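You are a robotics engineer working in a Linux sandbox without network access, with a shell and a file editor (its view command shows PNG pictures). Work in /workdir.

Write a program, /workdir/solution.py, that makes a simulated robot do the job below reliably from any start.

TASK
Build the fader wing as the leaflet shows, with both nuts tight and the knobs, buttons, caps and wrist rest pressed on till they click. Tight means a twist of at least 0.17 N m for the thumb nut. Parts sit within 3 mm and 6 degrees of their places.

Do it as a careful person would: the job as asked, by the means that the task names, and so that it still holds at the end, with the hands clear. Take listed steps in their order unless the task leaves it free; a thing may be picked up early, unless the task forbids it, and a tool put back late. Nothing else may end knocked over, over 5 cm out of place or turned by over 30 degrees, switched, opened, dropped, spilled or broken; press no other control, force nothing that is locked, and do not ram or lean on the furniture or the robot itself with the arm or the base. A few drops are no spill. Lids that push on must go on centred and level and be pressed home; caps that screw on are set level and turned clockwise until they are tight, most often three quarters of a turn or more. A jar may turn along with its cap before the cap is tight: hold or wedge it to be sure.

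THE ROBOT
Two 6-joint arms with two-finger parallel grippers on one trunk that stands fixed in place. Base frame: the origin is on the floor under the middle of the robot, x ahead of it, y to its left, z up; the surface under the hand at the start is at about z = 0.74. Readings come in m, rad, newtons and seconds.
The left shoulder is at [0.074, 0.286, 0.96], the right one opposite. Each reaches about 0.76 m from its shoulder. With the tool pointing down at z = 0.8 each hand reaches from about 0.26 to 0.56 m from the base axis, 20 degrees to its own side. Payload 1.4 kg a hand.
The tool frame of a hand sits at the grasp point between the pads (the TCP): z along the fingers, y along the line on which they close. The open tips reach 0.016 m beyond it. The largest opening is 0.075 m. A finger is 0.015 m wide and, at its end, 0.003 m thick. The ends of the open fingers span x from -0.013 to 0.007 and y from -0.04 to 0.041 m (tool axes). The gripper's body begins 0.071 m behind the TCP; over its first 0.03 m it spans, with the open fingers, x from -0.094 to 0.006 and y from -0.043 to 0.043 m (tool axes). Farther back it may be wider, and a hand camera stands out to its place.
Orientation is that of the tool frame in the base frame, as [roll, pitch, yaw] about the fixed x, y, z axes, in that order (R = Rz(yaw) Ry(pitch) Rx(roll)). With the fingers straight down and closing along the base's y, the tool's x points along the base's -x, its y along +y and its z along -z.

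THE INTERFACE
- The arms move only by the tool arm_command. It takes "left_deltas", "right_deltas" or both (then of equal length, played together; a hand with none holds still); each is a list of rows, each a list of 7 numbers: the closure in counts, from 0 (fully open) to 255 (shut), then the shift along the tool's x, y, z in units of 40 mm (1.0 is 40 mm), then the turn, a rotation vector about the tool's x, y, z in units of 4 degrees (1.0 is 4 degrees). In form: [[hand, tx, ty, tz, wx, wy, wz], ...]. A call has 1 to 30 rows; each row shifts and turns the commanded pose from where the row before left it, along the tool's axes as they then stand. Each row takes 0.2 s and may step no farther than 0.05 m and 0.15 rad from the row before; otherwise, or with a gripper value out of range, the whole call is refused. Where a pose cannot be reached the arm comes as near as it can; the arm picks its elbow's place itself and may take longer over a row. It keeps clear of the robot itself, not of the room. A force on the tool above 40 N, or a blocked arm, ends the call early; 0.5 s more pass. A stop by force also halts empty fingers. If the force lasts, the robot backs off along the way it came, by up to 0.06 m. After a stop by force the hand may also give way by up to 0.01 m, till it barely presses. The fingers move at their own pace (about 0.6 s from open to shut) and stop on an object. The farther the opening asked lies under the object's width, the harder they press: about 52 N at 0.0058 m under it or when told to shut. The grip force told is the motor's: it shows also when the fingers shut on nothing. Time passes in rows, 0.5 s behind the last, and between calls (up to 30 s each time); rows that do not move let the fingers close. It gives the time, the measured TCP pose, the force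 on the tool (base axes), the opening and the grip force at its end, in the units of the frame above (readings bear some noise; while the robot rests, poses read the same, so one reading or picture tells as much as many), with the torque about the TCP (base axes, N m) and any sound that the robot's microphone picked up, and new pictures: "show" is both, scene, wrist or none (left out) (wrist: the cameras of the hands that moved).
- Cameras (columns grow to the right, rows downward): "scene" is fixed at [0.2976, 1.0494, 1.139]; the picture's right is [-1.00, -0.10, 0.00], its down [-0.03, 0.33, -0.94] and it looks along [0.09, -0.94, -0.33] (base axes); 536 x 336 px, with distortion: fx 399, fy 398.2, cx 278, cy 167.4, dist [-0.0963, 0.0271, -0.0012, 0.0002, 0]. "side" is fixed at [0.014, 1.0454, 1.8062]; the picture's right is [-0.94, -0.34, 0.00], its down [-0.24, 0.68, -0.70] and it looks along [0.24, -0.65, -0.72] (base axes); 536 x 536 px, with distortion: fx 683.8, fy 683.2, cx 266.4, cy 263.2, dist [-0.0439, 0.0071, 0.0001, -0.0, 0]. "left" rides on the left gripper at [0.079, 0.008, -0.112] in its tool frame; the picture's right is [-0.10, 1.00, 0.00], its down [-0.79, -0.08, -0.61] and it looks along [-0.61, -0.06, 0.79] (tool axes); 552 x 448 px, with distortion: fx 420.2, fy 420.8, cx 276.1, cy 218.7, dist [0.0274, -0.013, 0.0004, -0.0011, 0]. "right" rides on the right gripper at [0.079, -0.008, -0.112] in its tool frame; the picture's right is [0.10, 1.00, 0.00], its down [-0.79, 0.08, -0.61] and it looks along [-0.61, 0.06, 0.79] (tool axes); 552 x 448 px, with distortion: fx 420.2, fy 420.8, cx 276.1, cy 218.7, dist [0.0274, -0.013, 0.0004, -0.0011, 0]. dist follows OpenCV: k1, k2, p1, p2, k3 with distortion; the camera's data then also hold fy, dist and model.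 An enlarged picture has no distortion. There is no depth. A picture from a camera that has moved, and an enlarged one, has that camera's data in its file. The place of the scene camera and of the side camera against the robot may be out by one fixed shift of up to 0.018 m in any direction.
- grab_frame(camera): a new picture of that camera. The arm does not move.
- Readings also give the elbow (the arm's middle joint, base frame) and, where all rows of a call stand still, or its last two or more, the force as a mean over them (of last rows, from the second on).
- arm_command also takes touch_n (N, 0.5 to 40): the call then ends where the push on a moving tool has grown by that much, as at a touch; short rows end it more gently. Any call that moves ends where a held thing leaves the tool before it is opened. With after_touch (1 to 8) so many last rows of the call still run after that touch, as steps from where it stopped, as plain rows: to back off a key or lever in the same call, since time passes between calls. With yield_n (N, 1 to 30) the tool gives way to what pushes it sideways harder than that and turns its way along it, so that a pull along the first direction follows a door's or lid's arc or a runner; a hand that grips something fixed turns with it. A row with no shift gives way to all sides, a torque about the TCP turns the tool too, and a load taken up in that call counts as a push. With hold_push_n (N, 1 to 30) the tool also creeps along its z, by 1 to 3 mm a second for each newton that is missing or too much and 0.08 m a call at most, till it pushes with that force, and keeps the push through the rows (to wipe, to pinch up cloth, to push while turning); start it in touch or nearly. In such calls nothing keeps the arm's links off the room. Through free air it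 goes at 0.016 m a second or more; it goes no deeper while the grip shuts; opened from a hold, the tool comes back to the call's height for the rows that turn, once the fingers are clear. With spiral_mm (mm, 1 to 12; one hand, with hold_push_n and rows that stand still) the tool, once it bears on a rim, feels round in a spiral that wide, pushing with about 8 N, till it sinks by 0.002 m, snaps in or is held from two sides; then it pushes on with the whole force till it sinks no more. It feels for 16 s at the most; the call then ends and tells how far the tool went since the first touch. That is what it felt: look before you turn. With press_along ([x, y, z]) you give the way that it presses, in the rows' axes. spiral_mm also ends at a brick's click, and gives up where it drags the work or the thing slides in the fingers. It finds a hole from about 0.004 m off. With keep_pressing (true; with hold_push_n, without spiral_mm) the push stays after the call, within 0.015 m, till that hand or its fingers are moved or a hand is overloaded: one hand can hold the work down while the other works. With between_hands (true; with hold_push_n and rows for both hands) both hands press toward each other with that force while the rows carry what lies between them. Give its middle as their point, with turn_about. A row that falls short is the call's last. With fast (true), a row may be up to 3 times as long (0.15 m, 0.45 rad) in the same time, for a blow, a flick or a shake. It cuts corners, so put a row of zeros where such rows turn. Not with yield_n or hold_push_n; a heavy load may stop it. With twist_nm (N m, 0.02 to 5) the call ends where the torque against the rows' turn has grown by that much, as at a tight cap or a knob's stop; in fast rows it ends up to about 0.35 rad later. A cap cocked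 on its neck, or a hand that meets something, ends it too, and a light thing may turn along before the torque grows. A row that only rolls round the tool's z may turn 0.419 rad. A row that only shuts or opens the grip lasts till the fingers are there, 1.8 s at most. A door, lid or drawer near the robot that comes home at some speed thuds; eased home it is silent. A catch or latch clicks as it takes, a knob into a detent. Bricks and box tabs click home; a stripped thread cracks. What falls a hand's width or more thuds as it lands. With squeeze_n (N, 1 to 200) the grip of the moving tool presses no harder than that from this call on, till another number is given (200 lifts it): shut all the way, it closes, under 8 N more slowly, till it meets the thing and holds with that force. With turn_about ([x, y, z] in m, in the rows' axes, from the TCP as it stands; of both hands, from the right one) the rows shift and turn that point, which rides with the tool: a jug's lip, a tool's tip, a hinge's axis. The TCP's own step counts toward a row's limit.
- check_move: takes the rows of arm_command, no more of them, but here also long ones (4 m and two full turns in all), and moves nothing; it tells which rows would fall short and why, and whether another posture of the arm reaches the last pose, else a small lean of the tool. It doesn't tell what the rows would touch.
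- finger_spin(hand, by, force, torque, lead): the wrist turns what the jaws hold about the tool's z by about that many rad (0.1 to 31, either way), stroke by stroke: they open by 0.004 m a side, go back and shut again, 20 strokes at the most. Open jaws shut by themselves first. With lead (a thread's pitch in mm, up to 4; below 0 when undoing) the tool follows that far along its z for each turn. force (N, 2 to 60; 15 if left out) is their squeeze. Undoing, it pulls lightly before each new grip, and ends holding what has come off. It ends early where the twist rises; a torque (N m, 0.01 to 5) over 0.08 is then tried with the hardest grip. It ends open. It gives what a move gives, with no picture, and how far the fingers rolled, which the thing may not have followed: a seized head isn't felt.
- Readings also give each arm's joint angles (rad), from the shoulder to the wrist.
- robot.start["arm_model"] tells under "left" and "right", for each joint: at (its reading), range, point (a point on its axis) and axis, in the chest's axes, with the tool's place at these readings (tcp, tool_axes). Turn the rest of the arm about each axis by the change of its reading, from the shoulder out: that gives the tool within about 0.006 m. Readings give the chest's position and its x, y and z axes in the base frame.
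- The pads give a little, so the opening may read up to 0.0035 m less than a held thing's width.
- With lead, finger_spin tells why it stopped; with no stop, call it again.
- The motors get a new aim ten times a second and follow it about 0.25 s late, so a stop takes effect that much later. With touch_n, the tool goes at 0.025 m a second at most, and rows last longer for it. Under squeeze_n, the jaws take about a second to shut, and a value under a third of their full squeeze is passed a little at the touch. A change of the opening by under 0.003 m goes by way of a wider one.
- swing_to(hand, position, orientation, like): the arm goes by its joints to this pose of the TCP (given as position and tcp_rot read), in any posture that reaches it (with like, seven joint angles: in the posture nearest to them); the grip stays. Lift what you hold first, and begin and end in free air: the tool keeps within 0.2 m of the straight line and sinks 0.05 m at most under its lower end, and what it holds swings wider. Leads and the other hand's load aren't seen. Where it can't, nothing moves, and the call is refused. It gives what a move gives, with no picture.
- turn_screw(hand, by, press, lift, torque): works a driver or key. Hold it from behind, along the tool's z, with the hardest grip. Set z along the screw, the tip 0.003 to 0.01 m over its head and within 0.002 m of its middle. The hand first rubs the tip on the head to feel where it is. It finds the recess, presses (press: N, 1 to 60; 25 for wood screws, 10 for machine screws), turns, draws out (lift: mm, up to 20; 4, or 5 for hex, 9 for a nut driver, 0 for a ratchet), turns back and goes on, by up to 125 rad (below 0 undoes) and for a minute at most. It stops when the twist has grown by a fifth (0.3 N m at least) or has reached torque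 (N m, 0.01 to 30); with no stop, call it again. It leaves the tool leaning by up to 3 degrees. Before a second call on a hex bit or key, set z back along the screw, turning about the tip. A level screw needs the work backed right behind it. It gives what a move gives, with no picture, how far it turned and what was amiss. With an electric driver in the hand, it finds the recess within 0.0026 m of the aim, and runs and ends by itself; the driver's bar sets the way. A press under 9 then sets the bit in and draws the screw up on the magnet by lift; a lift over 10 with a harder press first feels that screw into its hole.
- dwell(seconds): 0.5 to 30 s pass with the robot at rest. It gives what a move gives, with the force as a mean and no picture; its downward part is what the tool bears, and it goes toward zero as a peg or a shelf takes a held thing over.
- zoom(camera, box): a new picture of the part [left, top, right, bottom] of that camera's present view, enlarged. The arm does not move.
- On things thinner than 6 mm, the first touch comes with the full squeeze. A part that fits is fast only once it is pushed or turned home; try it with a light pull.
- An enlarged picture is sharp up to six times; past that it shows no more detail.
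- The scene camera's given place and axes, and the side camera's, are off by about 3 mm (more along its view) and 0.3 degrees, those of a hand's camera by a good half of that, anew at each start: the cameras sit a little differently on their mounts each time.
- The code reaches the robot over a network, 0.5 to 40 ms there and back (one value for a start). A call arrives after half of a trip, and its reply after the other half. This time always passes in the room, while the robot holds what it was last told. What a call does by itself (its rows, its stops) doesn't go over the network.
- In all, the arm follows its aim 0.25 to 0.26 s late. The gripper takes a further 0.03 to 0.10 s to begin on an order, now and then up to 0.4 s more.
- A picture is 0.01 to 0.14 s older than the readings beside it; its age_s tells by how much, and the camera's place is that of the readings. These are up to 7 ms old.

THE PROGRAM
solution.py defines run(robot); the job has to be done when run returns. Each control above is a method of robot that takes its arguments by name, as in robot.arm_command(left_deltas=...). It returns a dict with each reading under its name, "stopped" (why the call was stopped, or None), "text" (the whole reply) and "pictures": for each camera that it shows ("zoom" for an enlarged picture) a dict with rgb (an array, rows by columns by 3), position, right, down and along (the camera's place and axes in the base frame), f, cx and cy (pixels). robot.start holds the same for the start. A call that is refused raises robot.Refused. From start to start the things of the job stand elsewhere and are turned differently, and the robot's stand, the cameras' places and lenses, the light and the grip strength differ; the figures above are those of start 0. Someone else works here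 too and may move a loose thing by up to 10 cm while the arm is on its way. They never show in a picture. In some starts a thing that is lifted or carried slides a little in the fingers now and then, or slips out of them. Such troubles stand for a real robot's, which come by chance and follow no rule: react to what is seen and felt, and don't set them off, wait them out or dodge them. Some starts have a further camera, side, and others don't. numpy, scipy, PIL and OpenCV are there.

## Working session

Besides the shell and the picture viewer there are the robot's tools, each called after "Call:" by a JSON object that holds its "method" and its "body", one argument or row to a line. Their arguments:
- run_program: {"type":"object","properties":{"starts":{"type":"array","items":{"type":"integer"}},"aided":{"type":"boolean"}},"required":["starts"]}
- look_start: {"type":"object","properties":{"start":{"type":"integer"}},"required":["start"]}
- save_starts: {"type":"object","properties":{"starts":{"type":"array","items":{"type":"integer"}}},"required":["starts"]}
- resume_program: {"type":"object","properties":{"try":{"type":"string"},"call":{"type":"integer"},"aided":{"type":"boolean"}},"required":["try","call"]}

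Start 0 reads:
time_s: 0.0
left_position: [0.271, 0.0365, 0.9715]
left_tcp_rot: [-3.141, 0.009, 3.13]
left_ft_force: [-0.2, 0.4, 0.7]
left_moment: [-0.02, -0.01, 0.0]
left_gripper_width: 0.0751
left_grip_force: 0.1
left_joint angles: [0.806, 0.36, 0.0, 1.431, 1.344, 1.576, 0.794]
left_elbow: [0.138, 0.218, 1.2069]
right_position: [0.3287, -0.2165, 0.9708]
right_tcp_rot: [3.13, -0.002, -3.138]
right_ft_force: [-0.9, -0.5, 0.2]
right_moment: [0.04, 0.0, 0.06]
right_gripper_width: 0.0751
right_grip_force: 0.1
right_joint angles: [0.255, 0.195, 0.0, 1.648, 1.297, 1.559, 0.253]
right_elbow: [0.1289, -0.2819, 1.2189]
chest position: [0.0002, 0.0, 0.96]
chest axes: [[1.0, 0.0, 0.0], [0.0, 1.0, 0.0], [0.0, 0.0, 1.0]]
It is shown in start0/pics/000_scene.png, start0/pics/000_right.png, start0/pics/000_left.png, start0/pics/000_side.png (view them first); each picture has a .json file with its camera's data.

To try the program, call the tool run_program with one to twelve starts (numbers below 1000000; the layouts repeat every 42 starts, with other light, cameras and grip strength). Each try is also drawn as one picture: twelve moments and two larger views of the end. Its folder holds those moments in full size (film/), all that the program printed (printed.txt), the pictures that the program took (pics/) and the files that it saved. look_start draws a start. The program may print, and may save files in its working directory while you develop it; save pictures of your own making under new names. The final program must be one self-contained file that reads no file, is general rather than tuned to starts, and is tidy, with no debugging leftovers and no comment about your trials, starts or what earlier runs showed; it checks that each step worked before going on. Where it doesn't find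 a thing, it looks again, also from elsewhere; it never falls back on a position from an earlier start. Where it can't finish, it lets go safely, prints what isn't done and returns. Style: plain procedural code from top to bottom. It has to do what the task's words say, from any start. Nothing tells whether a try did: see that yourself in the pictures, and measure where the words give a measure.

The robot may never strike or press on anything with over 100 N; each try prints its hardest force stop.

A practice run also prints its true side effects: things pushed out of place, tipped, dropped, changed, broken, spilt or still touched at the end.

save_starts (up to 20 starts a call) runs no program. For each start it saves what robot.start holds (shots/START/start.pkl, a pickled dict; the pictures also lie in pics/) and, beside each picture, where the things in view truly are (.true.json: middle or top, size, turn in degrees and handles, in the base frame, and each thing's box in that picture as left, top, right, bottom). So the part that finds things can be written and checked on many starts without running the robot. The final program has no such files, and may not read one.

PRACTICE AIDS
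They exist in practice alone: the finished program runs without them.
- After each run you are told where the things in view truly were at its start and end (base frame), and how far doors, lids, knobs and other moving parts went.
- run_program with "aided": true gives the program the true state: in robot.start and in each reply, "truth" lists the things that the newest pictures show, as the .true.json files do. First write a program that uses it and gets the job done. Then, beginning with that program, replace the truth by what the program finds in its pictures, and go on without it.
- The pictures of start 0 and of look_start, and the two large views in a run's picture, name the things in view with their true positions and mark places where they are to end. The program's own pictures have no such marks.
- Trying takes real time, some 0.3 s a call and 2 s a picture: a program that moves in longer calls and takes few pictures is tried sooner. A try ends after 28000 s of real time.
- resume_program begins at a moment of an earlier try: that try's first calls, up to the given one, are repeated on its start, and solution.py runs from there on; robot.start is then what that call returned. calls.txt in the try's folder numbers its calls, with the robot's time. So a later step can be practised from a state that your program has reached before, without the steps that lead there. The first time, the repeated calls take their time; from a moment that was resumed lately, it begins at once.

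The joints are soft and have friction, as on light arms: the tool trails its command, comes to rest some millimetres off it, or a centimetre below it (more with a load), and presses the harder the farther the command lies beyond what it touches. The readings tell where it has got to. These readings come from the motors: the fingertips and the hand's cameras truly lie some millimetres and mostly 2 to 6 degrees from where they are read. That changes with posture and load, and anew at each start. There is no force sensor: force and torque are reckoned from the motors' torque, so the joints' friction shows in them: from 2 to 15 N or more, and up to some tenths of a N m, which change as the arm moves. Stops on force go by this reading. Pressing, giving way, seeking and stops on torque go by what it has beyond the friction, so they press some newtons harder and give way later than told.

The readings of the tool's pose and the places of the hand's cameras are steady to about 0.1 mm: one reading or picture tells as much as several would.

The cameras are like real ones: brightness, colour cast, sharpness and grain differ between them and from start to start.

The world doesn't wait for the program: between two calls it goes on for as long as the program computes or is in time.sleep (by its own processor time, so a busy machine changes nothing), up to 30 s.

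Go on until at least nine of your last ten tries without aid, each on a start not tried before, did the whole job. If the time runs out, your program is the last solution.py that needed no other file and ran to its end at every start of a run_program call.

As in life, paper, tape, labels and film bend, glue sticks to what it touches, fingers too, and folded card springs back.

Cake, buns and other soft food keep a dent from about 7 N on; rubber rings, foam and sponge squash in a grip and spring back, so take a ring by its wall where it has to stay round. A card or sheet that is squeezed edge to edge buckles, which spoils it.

```bash
cd /workdir; ls -laR . | head -60; nproc; free -g; python3 -c "import numpy, scipy, cv2, PIL; print(numpy.__version__, scipy.__version__, cv2.__version__, PIL.__version__)"; python3 --version; pip list 2>/dev/null
```

```text
.:
total 16
drwxr-xr-x  4 agent agent 4096 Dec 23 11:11 .
drwxr-xr-x 22 root  root  4096 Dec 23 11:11 ..
drwxr-xr-x  2 agent agent 4096 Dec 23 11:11 pics
drwxr-xr-x  3 agent agent 4096 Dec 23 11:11 start0

./pics:
total 8
drwxr-xr-x 2 agent agent 4096 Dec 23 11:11 .
drwxr-xr-x 4 agent agent 4096 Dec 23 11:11 ..

./start0:
total 12
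drwxr-xr-x 3 agent agent 4096 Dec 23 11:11 .
drwxr-xr-x 4 agent agent 4096 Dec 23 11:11 ..
drwxr-xr-x 2 agent agent 4096 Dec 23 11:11 pics

./start0/pics:
total 1244
drwxr-xr-x 2 agent agent   4096 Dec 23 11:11 .
drwxr-xr-x 3 agent agent   4096 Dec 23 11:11 ..
-rw-r--r-- 1 agent agent    275 Jan  1  1970 000_left.json
-rw-r--r-- 1 agent agent 290541 Jan  1  1970 000_left.png
-rw-r--r-- 1 agent agent    275 Jan  1  1970 000_right.json
-rw-r--r-- 1 agent agent 273891 Jan  1  1970 000_right.png
-rw-r--r-- 1 agent agent    276 Jan  1  1970 000_scene.json
-rw-r--r-- 1 agent agent 289349 Jan  1  1970 000_scene.png
-rw-r--r-- 1 agent agent    272 Jan  1  1970 000_side.json
-rw-r--r-- 1 agent agent 391141 Jan  1  1970 000_side.png
2
               total        used        free      shared  buff/cache   available
Mem:               3           0           3           0           0           3
Swap:              0           0           0
2.3.5 1.16.1 4.12.0 12.3.0
Python 3.13.15
```

View /workdir/start0/pics/000_scene.png

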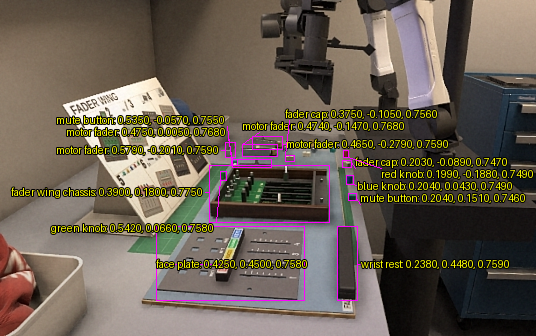

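View /workdir/start0/pics/000_right.png

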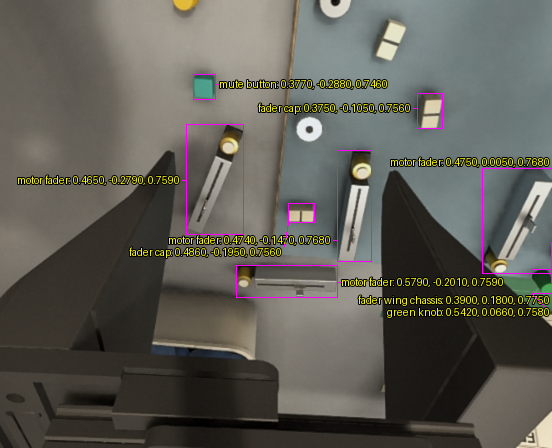

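View /workdir/start0/pics/000_left.png

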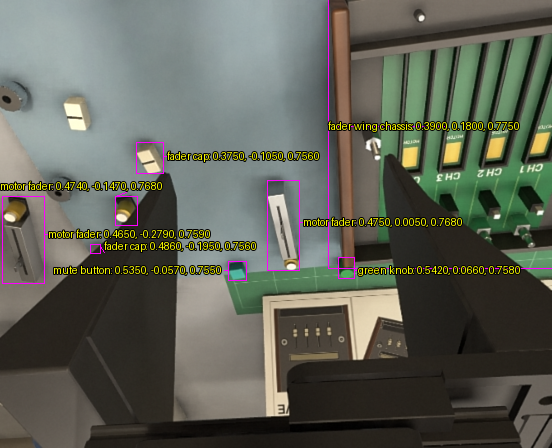

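View /workdir/start0/pics/000_side.png

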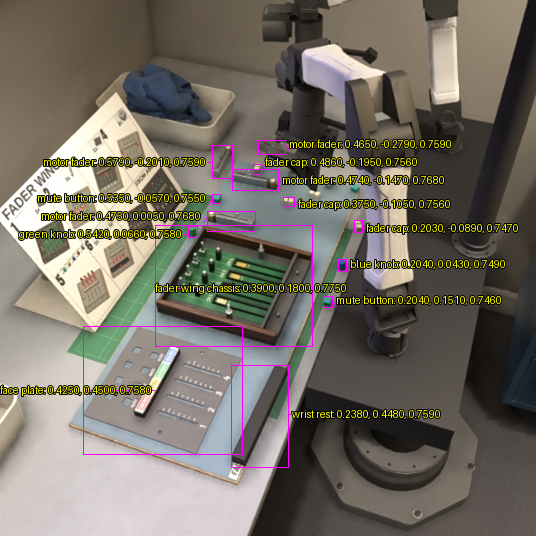

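Call:
{"method": "save_starts", "body": {
  "starts": [0,1,2,3,4,5,6,7,8,9,10,11,12,13,14,15,16,17,18,19]
}}

```text
shots/0: start.pkl, pics/000_scene.true.json, pics/000_right.true.json, pics/000_left.true.json, pics/000_side.true.json
shots/1: start.pkl, pics/000_scene.true.json, pics/000_right.true.json, pics/000_left.true.json, pics/000_side.true.json
shots/2: start.pkl, pics/000_scene.true.json, pics/000_right.true.json, pics/000_left.true.json, pics/000_side.true.json
shots/3: start.pkl, pics/000_scene.true.json, pics/000_right.true.json, pics/000_left.true.json, pics/000_side.true.json
shots/4: start.pkl, pics/000_scene.true.json, pics/000_right.true.json, pics/000_left.true.json, pics/000_side.true.json
shots/5: start.pkl, pics/000_scene.true.json, pics/000_right.true.json, pics/000_left.true.json, pics/000_side.true.json
shots/6: start.pkl, pics/000_scene.true.json, pics/000_right.true.json, pics/000_left.true.json, pics/000_side.true.json
shots/7: start.pkl, pics/000_scene.true.json, pics/000_right.true.json, pics/000_left.true.json, pics/000_side.true.json
shots/8: start.pkl, pics/000_scene.true.json, pics/000_right.true.json, pics/000_left.true.json, pics/000_side.true.json
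shots/9: start.pkl, pics/000_scene.true.json, pics/000_right.true.json, pics/000_left.true.json, pics/000_side.true.json
shots/10: start.pkl, pics/000_scene.true.json, pics/000_right.true.json, pics/000_left.true.json, pics/000_side.true.json
shots/11: start.pkl, pics/000_scene.true.json, pics/000_right.true.json, pics/000_left.true.json, pics/000_side.true.json
shots/12: start.pkl, pics/000_scene.true.json, pics/000_right.true.json, pics/000_left.true.json, pics/000_side.true.json
shots/13: start.pkl, pics/000_scene.true.json, pics/000_right.true.json, pics/000_left.true.json, pics/000_side.true.json
shots/14: start.pkl, pics/000_scene.true.json, pics/000_right.true.json, pics/000_left.true.json, pics/000_side.true.json
shots/15: start.pkl, pics/000_scene.true.json, pics/000_right.true.json, pics/000_left.true.json, pics/000_side.true.json
shots/16: start.pkl, pics/000_scene.true.json, pics/000_right.true.json, pics/000_left.true.json, pics/000_side.true.json
shots/17: start.pkl, pics/000_scene.true.json, pics/000_right.true.json, pics/000_left.true.json, pics/000_side.true.json
shots/18: start.pkl, pics/000_scene.true.json, pics/000_right.true.json, pics/000_left.true.json, pics/000_side.true.json
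shots/19: start.pkl, pics/000_scene.true.json, pics/000_right.true.json, pics/000_left.true.json, pics/000_side.true.json
```

```bash
cd /workdir; cat start0/pics/*.json; ls -R shots | head -40; cat shots/0/pics/*side*.true.json
```

```text
{"position": [0.1911, 0.0445, 1.083], "right": [0.1094, 0.994, -0.0007], "down": [0.7813, -0.0855, 0.6183], "along": [0.6146, -0.0682, -0.7859], "f": 420.2, "cx": 276.1, "cy": 218.7, "fy": 420.8, "dist": [0.0274, -0.013, 0.0004, -0.0011, 0], "model": "radial", "age_s": 0.02}{"position": [0.25, -0.2248, 1.0832], "right": [-0.1002, 0.9949, 0.0114], "down": [0.7884, 0.0725, 0.6109], "along": [0.6069, 0.0702, -0.7917], "f": 420.2, "cx": 276.1, "cy": 218.7, "fy": 420.8, "dist": [0.0274, -0.013, 0.0004, -0.0011, 0], "model": "radial", "age_s": 0.024}{"position": [0.2976, 1.0494, 1.139], "right": [-0.9951, -0.0987, 0.0], "down": [-0.0326, 0.329, -0.9438], "along": [0.0932, -0.9391, -0.3306], "f": 399.0, "cx": 278.0, "cy": 167.4, "fy": 398.2, "dist": [-0.0963, 0.0271, -0.0012, 0.0002, 0], "model": "radial", "age_s": 0.099}{"position": [0.014, 1.0454, 1.8062], "right": [-0.9401, -0.341, 0.0], "down": [-0.245, 0.6754, -0.6956], "along": [0.2372, -0.6539, -0.7185], "f": 683.8, "cx": 266.4, "cy": 263.2, "fy": 683.2, "dist": [-0.0439, 0.0071, 0.0001, -0.0, 0], "model": "radial", "age_s": 0.058}shots:
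0
1
10
11
12
13
14
15
16
17
18
19
2
3
4
5
6
7
8
9

shots/0:
pics
start.pkl

shots/0/pics:
000_left.json
000_left.png
000_left.true.json
000_right.json
000_right.png
000_right.true.json
000_scene.json
000_scene.png
000_scene.true.json
000_side.json
000_side.png
000_side.true.json

{"time_s": 0.0, "things": [{"name": "fader wing chassis", "centre": [0.39, 0.18, 0.775], "size": [0.238, 0.25, 0.052], "yaw": -90.0, "tilt": 0, "foot_top_z": [0.749, 0.801], "box": [155, 225, 312, 346]}, {"name": "face plate", "centre": [0.425, 0.45, 0.758], "size": [0.212, 0.219, 0.019], "yaw": -90.0, "tilt": 0, "foot_top_z": [0.749, 0.768], "box": [83, 326, 242, 454]}, {"name": "motor fader", "centre": [0.475, 0.005, 0.768], "size": [0.016, 0.11, 0.037], "yaw": -88.0, "tilt": 0, "foot_top_z": [0.749, 0.786], "box": [207, 211, 255, 231]}, {"name": "motor fader", "centre": [0.465, -0.279, 0.759], "size": [0.016, 0.11, 0.037], "yaw": 71.0, "tilt": 0, "foot_top_z": [0.74, 0.777], "box": [258, 140, 285, 154]}, {"name": "motor fader", "centre": [0.579, -0.201, 0.759], "size": [0.016, 0.11, 0.037], "yaw": -175.0, "tilt": 0, "foot_top_z": [0.74, 0.777], "box": [212, 145, 232, 178]}, {"name": "motor fader", "centre": [0.474, -0.147, 0.768], "size": [0.016, 0.11, 0.037], "yaw": 93.0, "tilt": 0, "foot_top_z": [0.749, 0.786], "box": [232, 169, 278, 190]}, {"name": "wrist rest", "centre": [0.238, 0.448, 0.759], "size": [0.2, 0.026, 0.021], "yaw": 88.0, "tilt": 0, "foot_top_z": [0.749, 0.77], "box": [231, 365, 288, 467]}, {"name": "fader cap", "centre": [0.203, -0.089, 0.747], "size": [0.013, 0.024, 0.014], "yaw": 30.0, "tilt": 0, "foot_top_z": [0.74, 0.754], "box": [354, 220, 362, 232]}, {"name": "mute button", "centre": [0.377, -0.288, 0.746], "size": [0.016, 0.016, 0.013], "yaw": 91.0, "tilt": 0, "foot_top_z":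 [0.74, 0.753]}, {"name": "green knob", "centre": [0.542, 0.066, 0.758], "size": [0.017, 0.016, 0.019], "yaw": 139.0, "tilt": 0, "foot_top_z": [0.749, 0.768], "box": [188, 226, 197, 237]}, {"name": "fader cap", "centre": [0.486, -0.195, 0.756], "size": [0.013, 0.024, 0.014], "yaw": -175.0, "tilt": 0, "foot_top_z": [0.749, 0.763], "box": [253, 164, 261, 174]}, {"name": "mute button", "centre": [0.204, 0.151, 0.746], "size": [0.016, 0.016, 0.013], "yaw": 92.0, "tilt": 0, "foot_top_z": [0.74, 0.753], "box": [323, 296, 332, 307]}, {"name": "red knob", "centre": [0.199, -0.188, 0.749], "size": [0.017, 0.016, 0.019], "yaw": 101.0, "tilt": 0, "foot_top_z": [0.74, 0.759]}, {"name": "fader cap", "centre": [0.375, -0.105, 0.756], "size": [0.013, 0.024, 0.014], "yaw": -82.0, "tilt": 0, "foot_top_z": [0.749, 0.763], "box": [283, 197, 294, 206]}, {"name": "mute button", "centre": [0.535, -0.057, 0.755], "size": [0.016, 0.016, 0.013], "yaw": 6.0, "tilt": 0, "foot_top_z": [0.749, 0.762], "box": [212, 194, 221, 203]}, {"name": "blue knob", "centre": [0.204, 0.043, 0.749], "size": [0.017, 0.016, 0.019], "yaw": 126.0, "tilt": 0, "foot_top_z": [0.74, 0.759], "box": [338, 259, 346, 271]}]}
```

```bash
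cd /workdir; python3 -c "
import pickle, numpy as np
d=pickle.load(open('shots/0/start.pkl','rb'))
def show(d,ind=0):
    for k,v in d.items():
        if isinstance(v,dict):
            print(' '*ind+str(k)+':'); show(v,ind+2)
        elif isinstance(v,np.ndarray): print(' '*ind,k,v.shape,v.dtype)
        else: print(' '*ind,k,repr(v))
show(d)
"
cat > solution.py <<'E'
import numpy as np
from PIL import Image
def run(robot):
    print(robot.start.keys())
    print(robot.start.get('truth'))
    print([a for a in dir(robot) if not a.startswith('_')])
    for cam,box in [('scene',[55,70,215,230]),('side',[0,90,190,340]),('side',[150,215,320,355]),('side',[75,315,295,475]),('scene',[200,150,340,230])]:
        r=robot.zoom(camera=cam,box=box)
        p=r['pictures']['zoom']
        print(r['text'], {k:v for k,v in p.items() if k!='rgb'}, p['rgb'].shape)
E
```

```text
 stopped None
 text 'time_s: 0.0\nleft_position: [0.271, 0.0365, 0.9715]\nleft_tcp_rot: [-3.141, 0.009, 3.13]\nleft_ft_force: [-0.2, 0.4, 0.7]\nleft_moment: [-0.02, -0.01, 0.0]\nleft_gripper_width: 0.0751\nleft_grip_force: 0.1\nleft_joint angles: [0.806, 0.36, 0.0, 1.431, 1.344, 1.576, 0.794]\nleft_elbow: [0.138, 0.218, 1.2069]\nright_position: [0.3287, -0.2165, 0.9708]\nright_tcp_rot: [3.13, -0.002, -3.138]\nright_ft_force: [-0.9, -0.5, 0.2]\nright_moment: [0.04, 0.0, 0.06]\nright_gripper_width: 0.0751\nright_grip_force: 0.1\nright_joint angles: [0.255, 0.195, 0.0, 1.648, 1.297, 1.559, 0.253]\nright_elbow: [0.1289, -0.2819, 1.2189]\nchest position: [0.0002, 0.0, 0.96]\nchest axes: [[1.0, 0.0, 0.0], [0.0, 1.0, 0.0], [0.0, 0.0, 1.0]]'
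 time_s 0.0
 left_position [0.271, 0.0365, 0.9715]
 left_tcp_rot [-3.141, 0.009, 3.13]
 left_ft_force [-0.2, 0.4, 0.7]
 left_moment [-0.02, -0.01, 0.0]
 left_gripper_width 0.0751
 left_grip_force 0.1
 left_joint angles [0.806, 0.36, 0.0, 1.431, 1.344, 1.576, 0.794]
 left_elbow [0.138, 0.218, 1.2069]
 right_position [0.3287, -0.2165, 0.9708]
 right_tcp_rot [3.13, -0.002, -3.138]
 right_ft_force [-0.9, -0.5, 0.2]
 right_moment [0.04, 0.0, 0.06]
 right_gripper_width 0.0751
 right_grip_force 0.1
 right_joint angles [0.255, 0.195, 0.0, 1.648, 1.297, 1.559, 0.253]
 right_elbow [0.1289, -0.2819, 1.2189]
 chest position [0.0002, 0.0, 0.96]
 chest axes [[1.0, 0.0, 0.0], [0.0, 1.0, 0.0], [0.0, 0.0, 1.0]]
pictures:
  scene:
     position (3,) float64
     right (3,) float64
     down (3,) float64
     along (3,) float64
     f 399.0
     cx 278.0
     cy 167.4
     fy 398.2
     dist (5,) float64
     model 'radial'
     age_s 0.099
     rgb (336, 536, 3) uint8
  right:
     position (3,) float64
     right (3,) float64
     down (3,) float64
     along (3,) float64
     f 420.2
     cx 276.1
     cy 218.7
     fy 420.8
     dist (5,) float64
     model 'radial'
     age_s 0.024
     rgb (448, 552, 3) uint8
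  left:
     position (3,) float64
     right (3,) float64
     down (3,) float64
     along (3,) float64
     f 420.2
     cx 276.1
     cy 218.7
     fy 420.8
     dist (5,) float64
     model 'radial'
     age_s 0.02
     rgb (448, 552, 3) uint8
  side:
     position (3,) float64
     right (3,) float64
     down (3,) float64
     along (3,) float64
     f 683.8
     cx 266.4
     cy 263.2
     fy 683.2
     dist (5,) float64
     model 'radial'
     age_s 0.058
     rgb (536, 536, 3) uint8
arm_model:
  left:
     at [0.80564, 0.36024, 0.0, 1.431, 1.34321, 1.5769, 0.7936]
     range [[-2.58309, 3.01942], [-1.53589, 2.05949], [0.0, 0.0], [0.03491, 3.05433], [-1.53589, 1.53589], [0.03491, 3.10669], [-2.05949, 2.05949]]
     point [[0.06, 0.3, -0.0409], [0.0738, 0.2856, 0.0], [0.0738, 0.2856, 0.0], [0.1383, 0.2184, 0.2471], [0.313, 0.0365, 0.252], [0.3407, 0.0077, 0.1783], [0.3137, 0.0361, 0.1427]]
     axis [[0.0, 0.0, -1.0], [0.7213, 0.6926, 0.0], [0.0, 0.0, 0.0], [0.7213, 0.6926, 0.0], [0.7213, 0.6926, 0.0], [0.6926, -0.7213, 0.0072], [-0.0093, 0.001, 1.0]]
     slides [False, False, False, False, False, False, False]
     tcp [0.2709, 0.0365, 0.0113]
     tool_axes [[-0.9999, 0.0121, -0.0093], [0.0121, 0.9999, -0.0009], [0.0093, -0.001, -1.0]]
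  right:
     at [0.25534, 0.19478, 0.0, 1.64777, 1.29713, 1.5591, 0.25255]
     range [[-2.58309, 3.01942], [-1.53589, 2.05949], [0.0, 0.0], [0.03491, 3.05433], [-1.53589, 1.53589], [0.03491, 3.10669], [-2.05949, 2.05949]]
     point [[0.06, -0.3, -0.0409], [0.0793, -0.2949, 0.0], [0.0793, -0.2949, 0.0], [0.1288, -0.282, 0.259], [0.3727, -0.2183, 0.251], [0.4111, -0.2084, 0.1771], [0.3728, -0.2179, 0.1417]]
     axis [[0.0, 0.0, 1.0], [-0.2525, 0.9676, 0.0], [0.0, 0.0, 0.0], [-0.2525, 0.9676, 0.0], [-0.2525, 0.9676, 0.0], [-0.9676, -0.2525, -0.0018], [-0.0012, 0.0117, -0.9999]]
     slides [False, False, False, False, False, False, False]
     tcp [0.3287, -0.2165, 0.0108]
     tool_axes [[-1.0, -0.0029, 0.0011], [-0.0029, 0.9999, 0.0117], [-0.0012, 0.0117, -0.9999]]
```

Call:
{"method": "run_program", "body": {
  "starts": [0],
  "aided": true
}}

```text
start 0: the program ran to its end; ended at 0 s after 5 calls; force stops 0; side effects: none; picture: runs/002_start0/film.png
truly, at the start (base frame, m): fader wing chassis middle [0.39, 0.18, 0.775], turned -90.0 degrees; face plate middle [0.425, 0.45, 0.758], turned -90.0 degrees; motor fader middle [0.475, 0.005, 0.768], turned -88.0 degrees; motor fader middle [0.465, -0.279, 0.759], turned 71.0 degrees; motor fader middle [0.579, -0.201, 0.759], turned -175.0 degrees; motor fader middle [0.474, -0.147, 0.768], turned 93.0 degrees; wrist rest middle [0.238, 0.448, 0.759], turned 88.0 degrees; fader cap middle [0.203, -0.089, 0.747], turned 30.0 degrees; mute button middle [0.377, -0.288, 0.746], turned 91.0 degrees; green knob middle [0.542, 0.066, 0.758], turned 139.0 degrees; fader cap middle [0.486, -0.195, 0.756], turned -175.0 degrees; mute button middle [0.204, 0.151, 0.746], turned 92.0 degrees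; red knob middle [0.199, -0.188, 0.749], turned 101.0 degrees; fader cap middle [0.375, -0.105, 0.756], turned -82.0 degrees; mute button middle [0.535, -0.057, 0.755], turned 6.0 degrees; blue knob middle [0.204, 0.043, 0.749], turned 126.0 degrees
truly, at the end (base frame, m): fader wing chassis middle [0.39, 0.18, 0.775], turned -90.0 degrees; face plate middle [0.425, 0.45, 0.758], turned -90.0 degrees; motor fader middle [0.475, 0.005, 0.768], turned -88.0 degrees; motor fader middle [0.465, -0.279, 0.759], turned 71.0 degrees; motor fader middle [0.579, -0.201, 0.759], turned -175.0 degrees; motor fader middle [0.474, -0.147, 0.768], turned 93.0 degrees; wrist rest middle [0.238, 0.448, 0.759], turned 88.0 degrees; fader cap middle [0.203, -0.089, 0.747], turned 30.0 degrees; mute button middle [0.377, -0.288, 0.746], turned 91.0 degrees; green knob middle [0.542, 0.066, 0.758], turned 139.0 degrees; fader cap middle [0.486, -0.195, 0.756], turned -175.0 degrees; mute button middle [0.204, 0.151, 0.746], turned 92.0 degrees; red knob middle [0.199, -0.188, 0.749], turned 101.0 degrees; fader cap middle [0.375, -0.105, 0.756], turned -82.0 degrees; mute button middle [0.535, -0.057, 0.755], turned 6.0 degrees; blue knob middle [0.204, 0.043, 0.749], turned 126.0 degrees
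0.753]}, {'name': 'green knob', 'centre': [0.542, 0.066, 0.758], 'size': [0.017, 0.016, 0.019], 'yaw': 139.0, 'tilt': 0, 'foot_top_z': [0.749, 0.768]}, {'name': 'fader cap', 'centre': [0.486, -0.195, 0.756], 'size': [0.013, 0.024, 0.014], 'yaw': -175.0, 'tilt': 0, 'foot_top_z': [0.749, 0.763]}, {'name': 'mute button', 'centre': [0.204, 0.151, 0.746], 'size': [0.016, 0.016, 0.013], 'yaw': 92.0, 'tilt': 0, 'foot_top_z': [0.74, 0.753]}, {'name': 'red knob', 'centre': [0.199, -0.188, 0.749], 'size': [0.017, 0.016, 0.019], 'yaw': 101.0, 'tilt': 0, 'foot_top_z': [0.74, 0.759]}, {'name': 'fader cap', 'centre': [0.375, -0.105, 0.756], 'size': [0.013, 0.024, 0.014], 'yaw': -82.0, 'tilt': 0, 'foot_top_z': [0.749, 0.763]}, {'name': 'mute button', 'centre': [0.535, -0.057, 0.755], 'size': [0.016, 0.016, 0.013], 'yaw': 6.0, 'tilt': 0, 'foot_top_z': [0.749, 0.762]}, {'name': 'blue knob', 'centre': [0.204, 0.043, 0.749], 'size': [0.017, 0.016, 0.019], 'yaw': 126.0, 'tilt': 0, 'foot_top_z': [0.74, 0.759]}]
['Refused', 'start']
2.00 times; it has an f, cx and cy of its own {'position': array([0.2976, 1.0494, 1.139 ]), 'right': array([-0.9951, -0.0987,  0.    ]), 'down': array([-0.0326,  0.329 , -0.9438]), 'along': array([ 0.0932, -0.9391, -0.3306]), 'f': 799.1, 'cx': 562.2, 'cy': 201.7, 'age_s': 0.082} (332, 536, 3)
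2.12 times; it has an f, cx and cy of its own {'position': array([0.014 , 1.0454, 1.8062]), 'right': array([-0.9401, -0.341 ,  0.    ]), 'down': array([-0.245 ,  0.6754, -0.6956]), 'along': array([ 0.2372, -0.6539, -0.7185]), 'f': 1452.3, 'cx': 593.1, 'cy': 371.5, 'age_s': 0.081} (536, 536, 3)
3.15 times; it has an f, cx and cy of its own {'position': array([0.014 , 1.0454, 1.8062]), 'right': array([-0.9401, -0.341 ,  0.    ]), 'down': array([-0.245 ,  0.6754, -0.6956]), 'along': array([ 0.2372, -0.6539, -0.7185]), 'f': 2152.9, 'cx': 367.1, 'cy': 198.9, 'age_s': 0.055} (536, 536, 3)
2.42 times; it has an f, cx and cy of its own {'position': array([0.014 , 1.0454, 1.8062]), 'right': array([-0.9401, -0.341 ,  0.    ]), 'down': array([-0.245 ,  0.6754, -0.6956]), 'along': array([ 0.2372, -0.6539, -0.7185]), 'f': 1653.9, 'cx': 466.3, 'cy': -53.1, 'age_s': 0.095} (536, 536, 3)
3.81 times; it has an f, cx and cy of its own {'position': array([0.2976, 1.0494, 1.139 ]), 'right': array([-0.9951, -0.0987,  0.    ]), 'down': array([-0.0326,  0.329 , -0.9438]), 'along': array([ 0.0932, -0.9391, -0.3306]), 'f': 1518.8, 'cx': 298.8, 'cy': 78.8, 'age_s': 0.109} (332, 536, 3)
```

```bash
cd /workdir; ls -R runs/002_start0; cat runs/002_start0/calls.txt
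```

```text
runs/002_start0:
calls.txt
film
film.png
pics
printed.txt
solution.py

runs/002_start0/film:
00_0s.png
01_0s.png
02_0s.png
03_0s.png
04_0s.png
05_0s.png
06_0s.png
07_0s.png
08_0s.png
09_0s.png
10_0s.png
11_0s.png

runs/002_start0/pics:
000_left.json
000_left.png
000_right.json
000_right.png
000_scene.json
000_scene.png
000_side.json
000_side.png
001_zoom.json
001_zoom.png
002_zoom.json
002_zoom.png
003_zoom.json
003_zoom.png
004_zoom.json
004_zoom.png
005_zoom.json
005_zoom.png
1 0.1 s zoom
2 0.1 s zoom
3 0.1 s zoom
4 0.2 s zoom
5 0.2 s zoom
```

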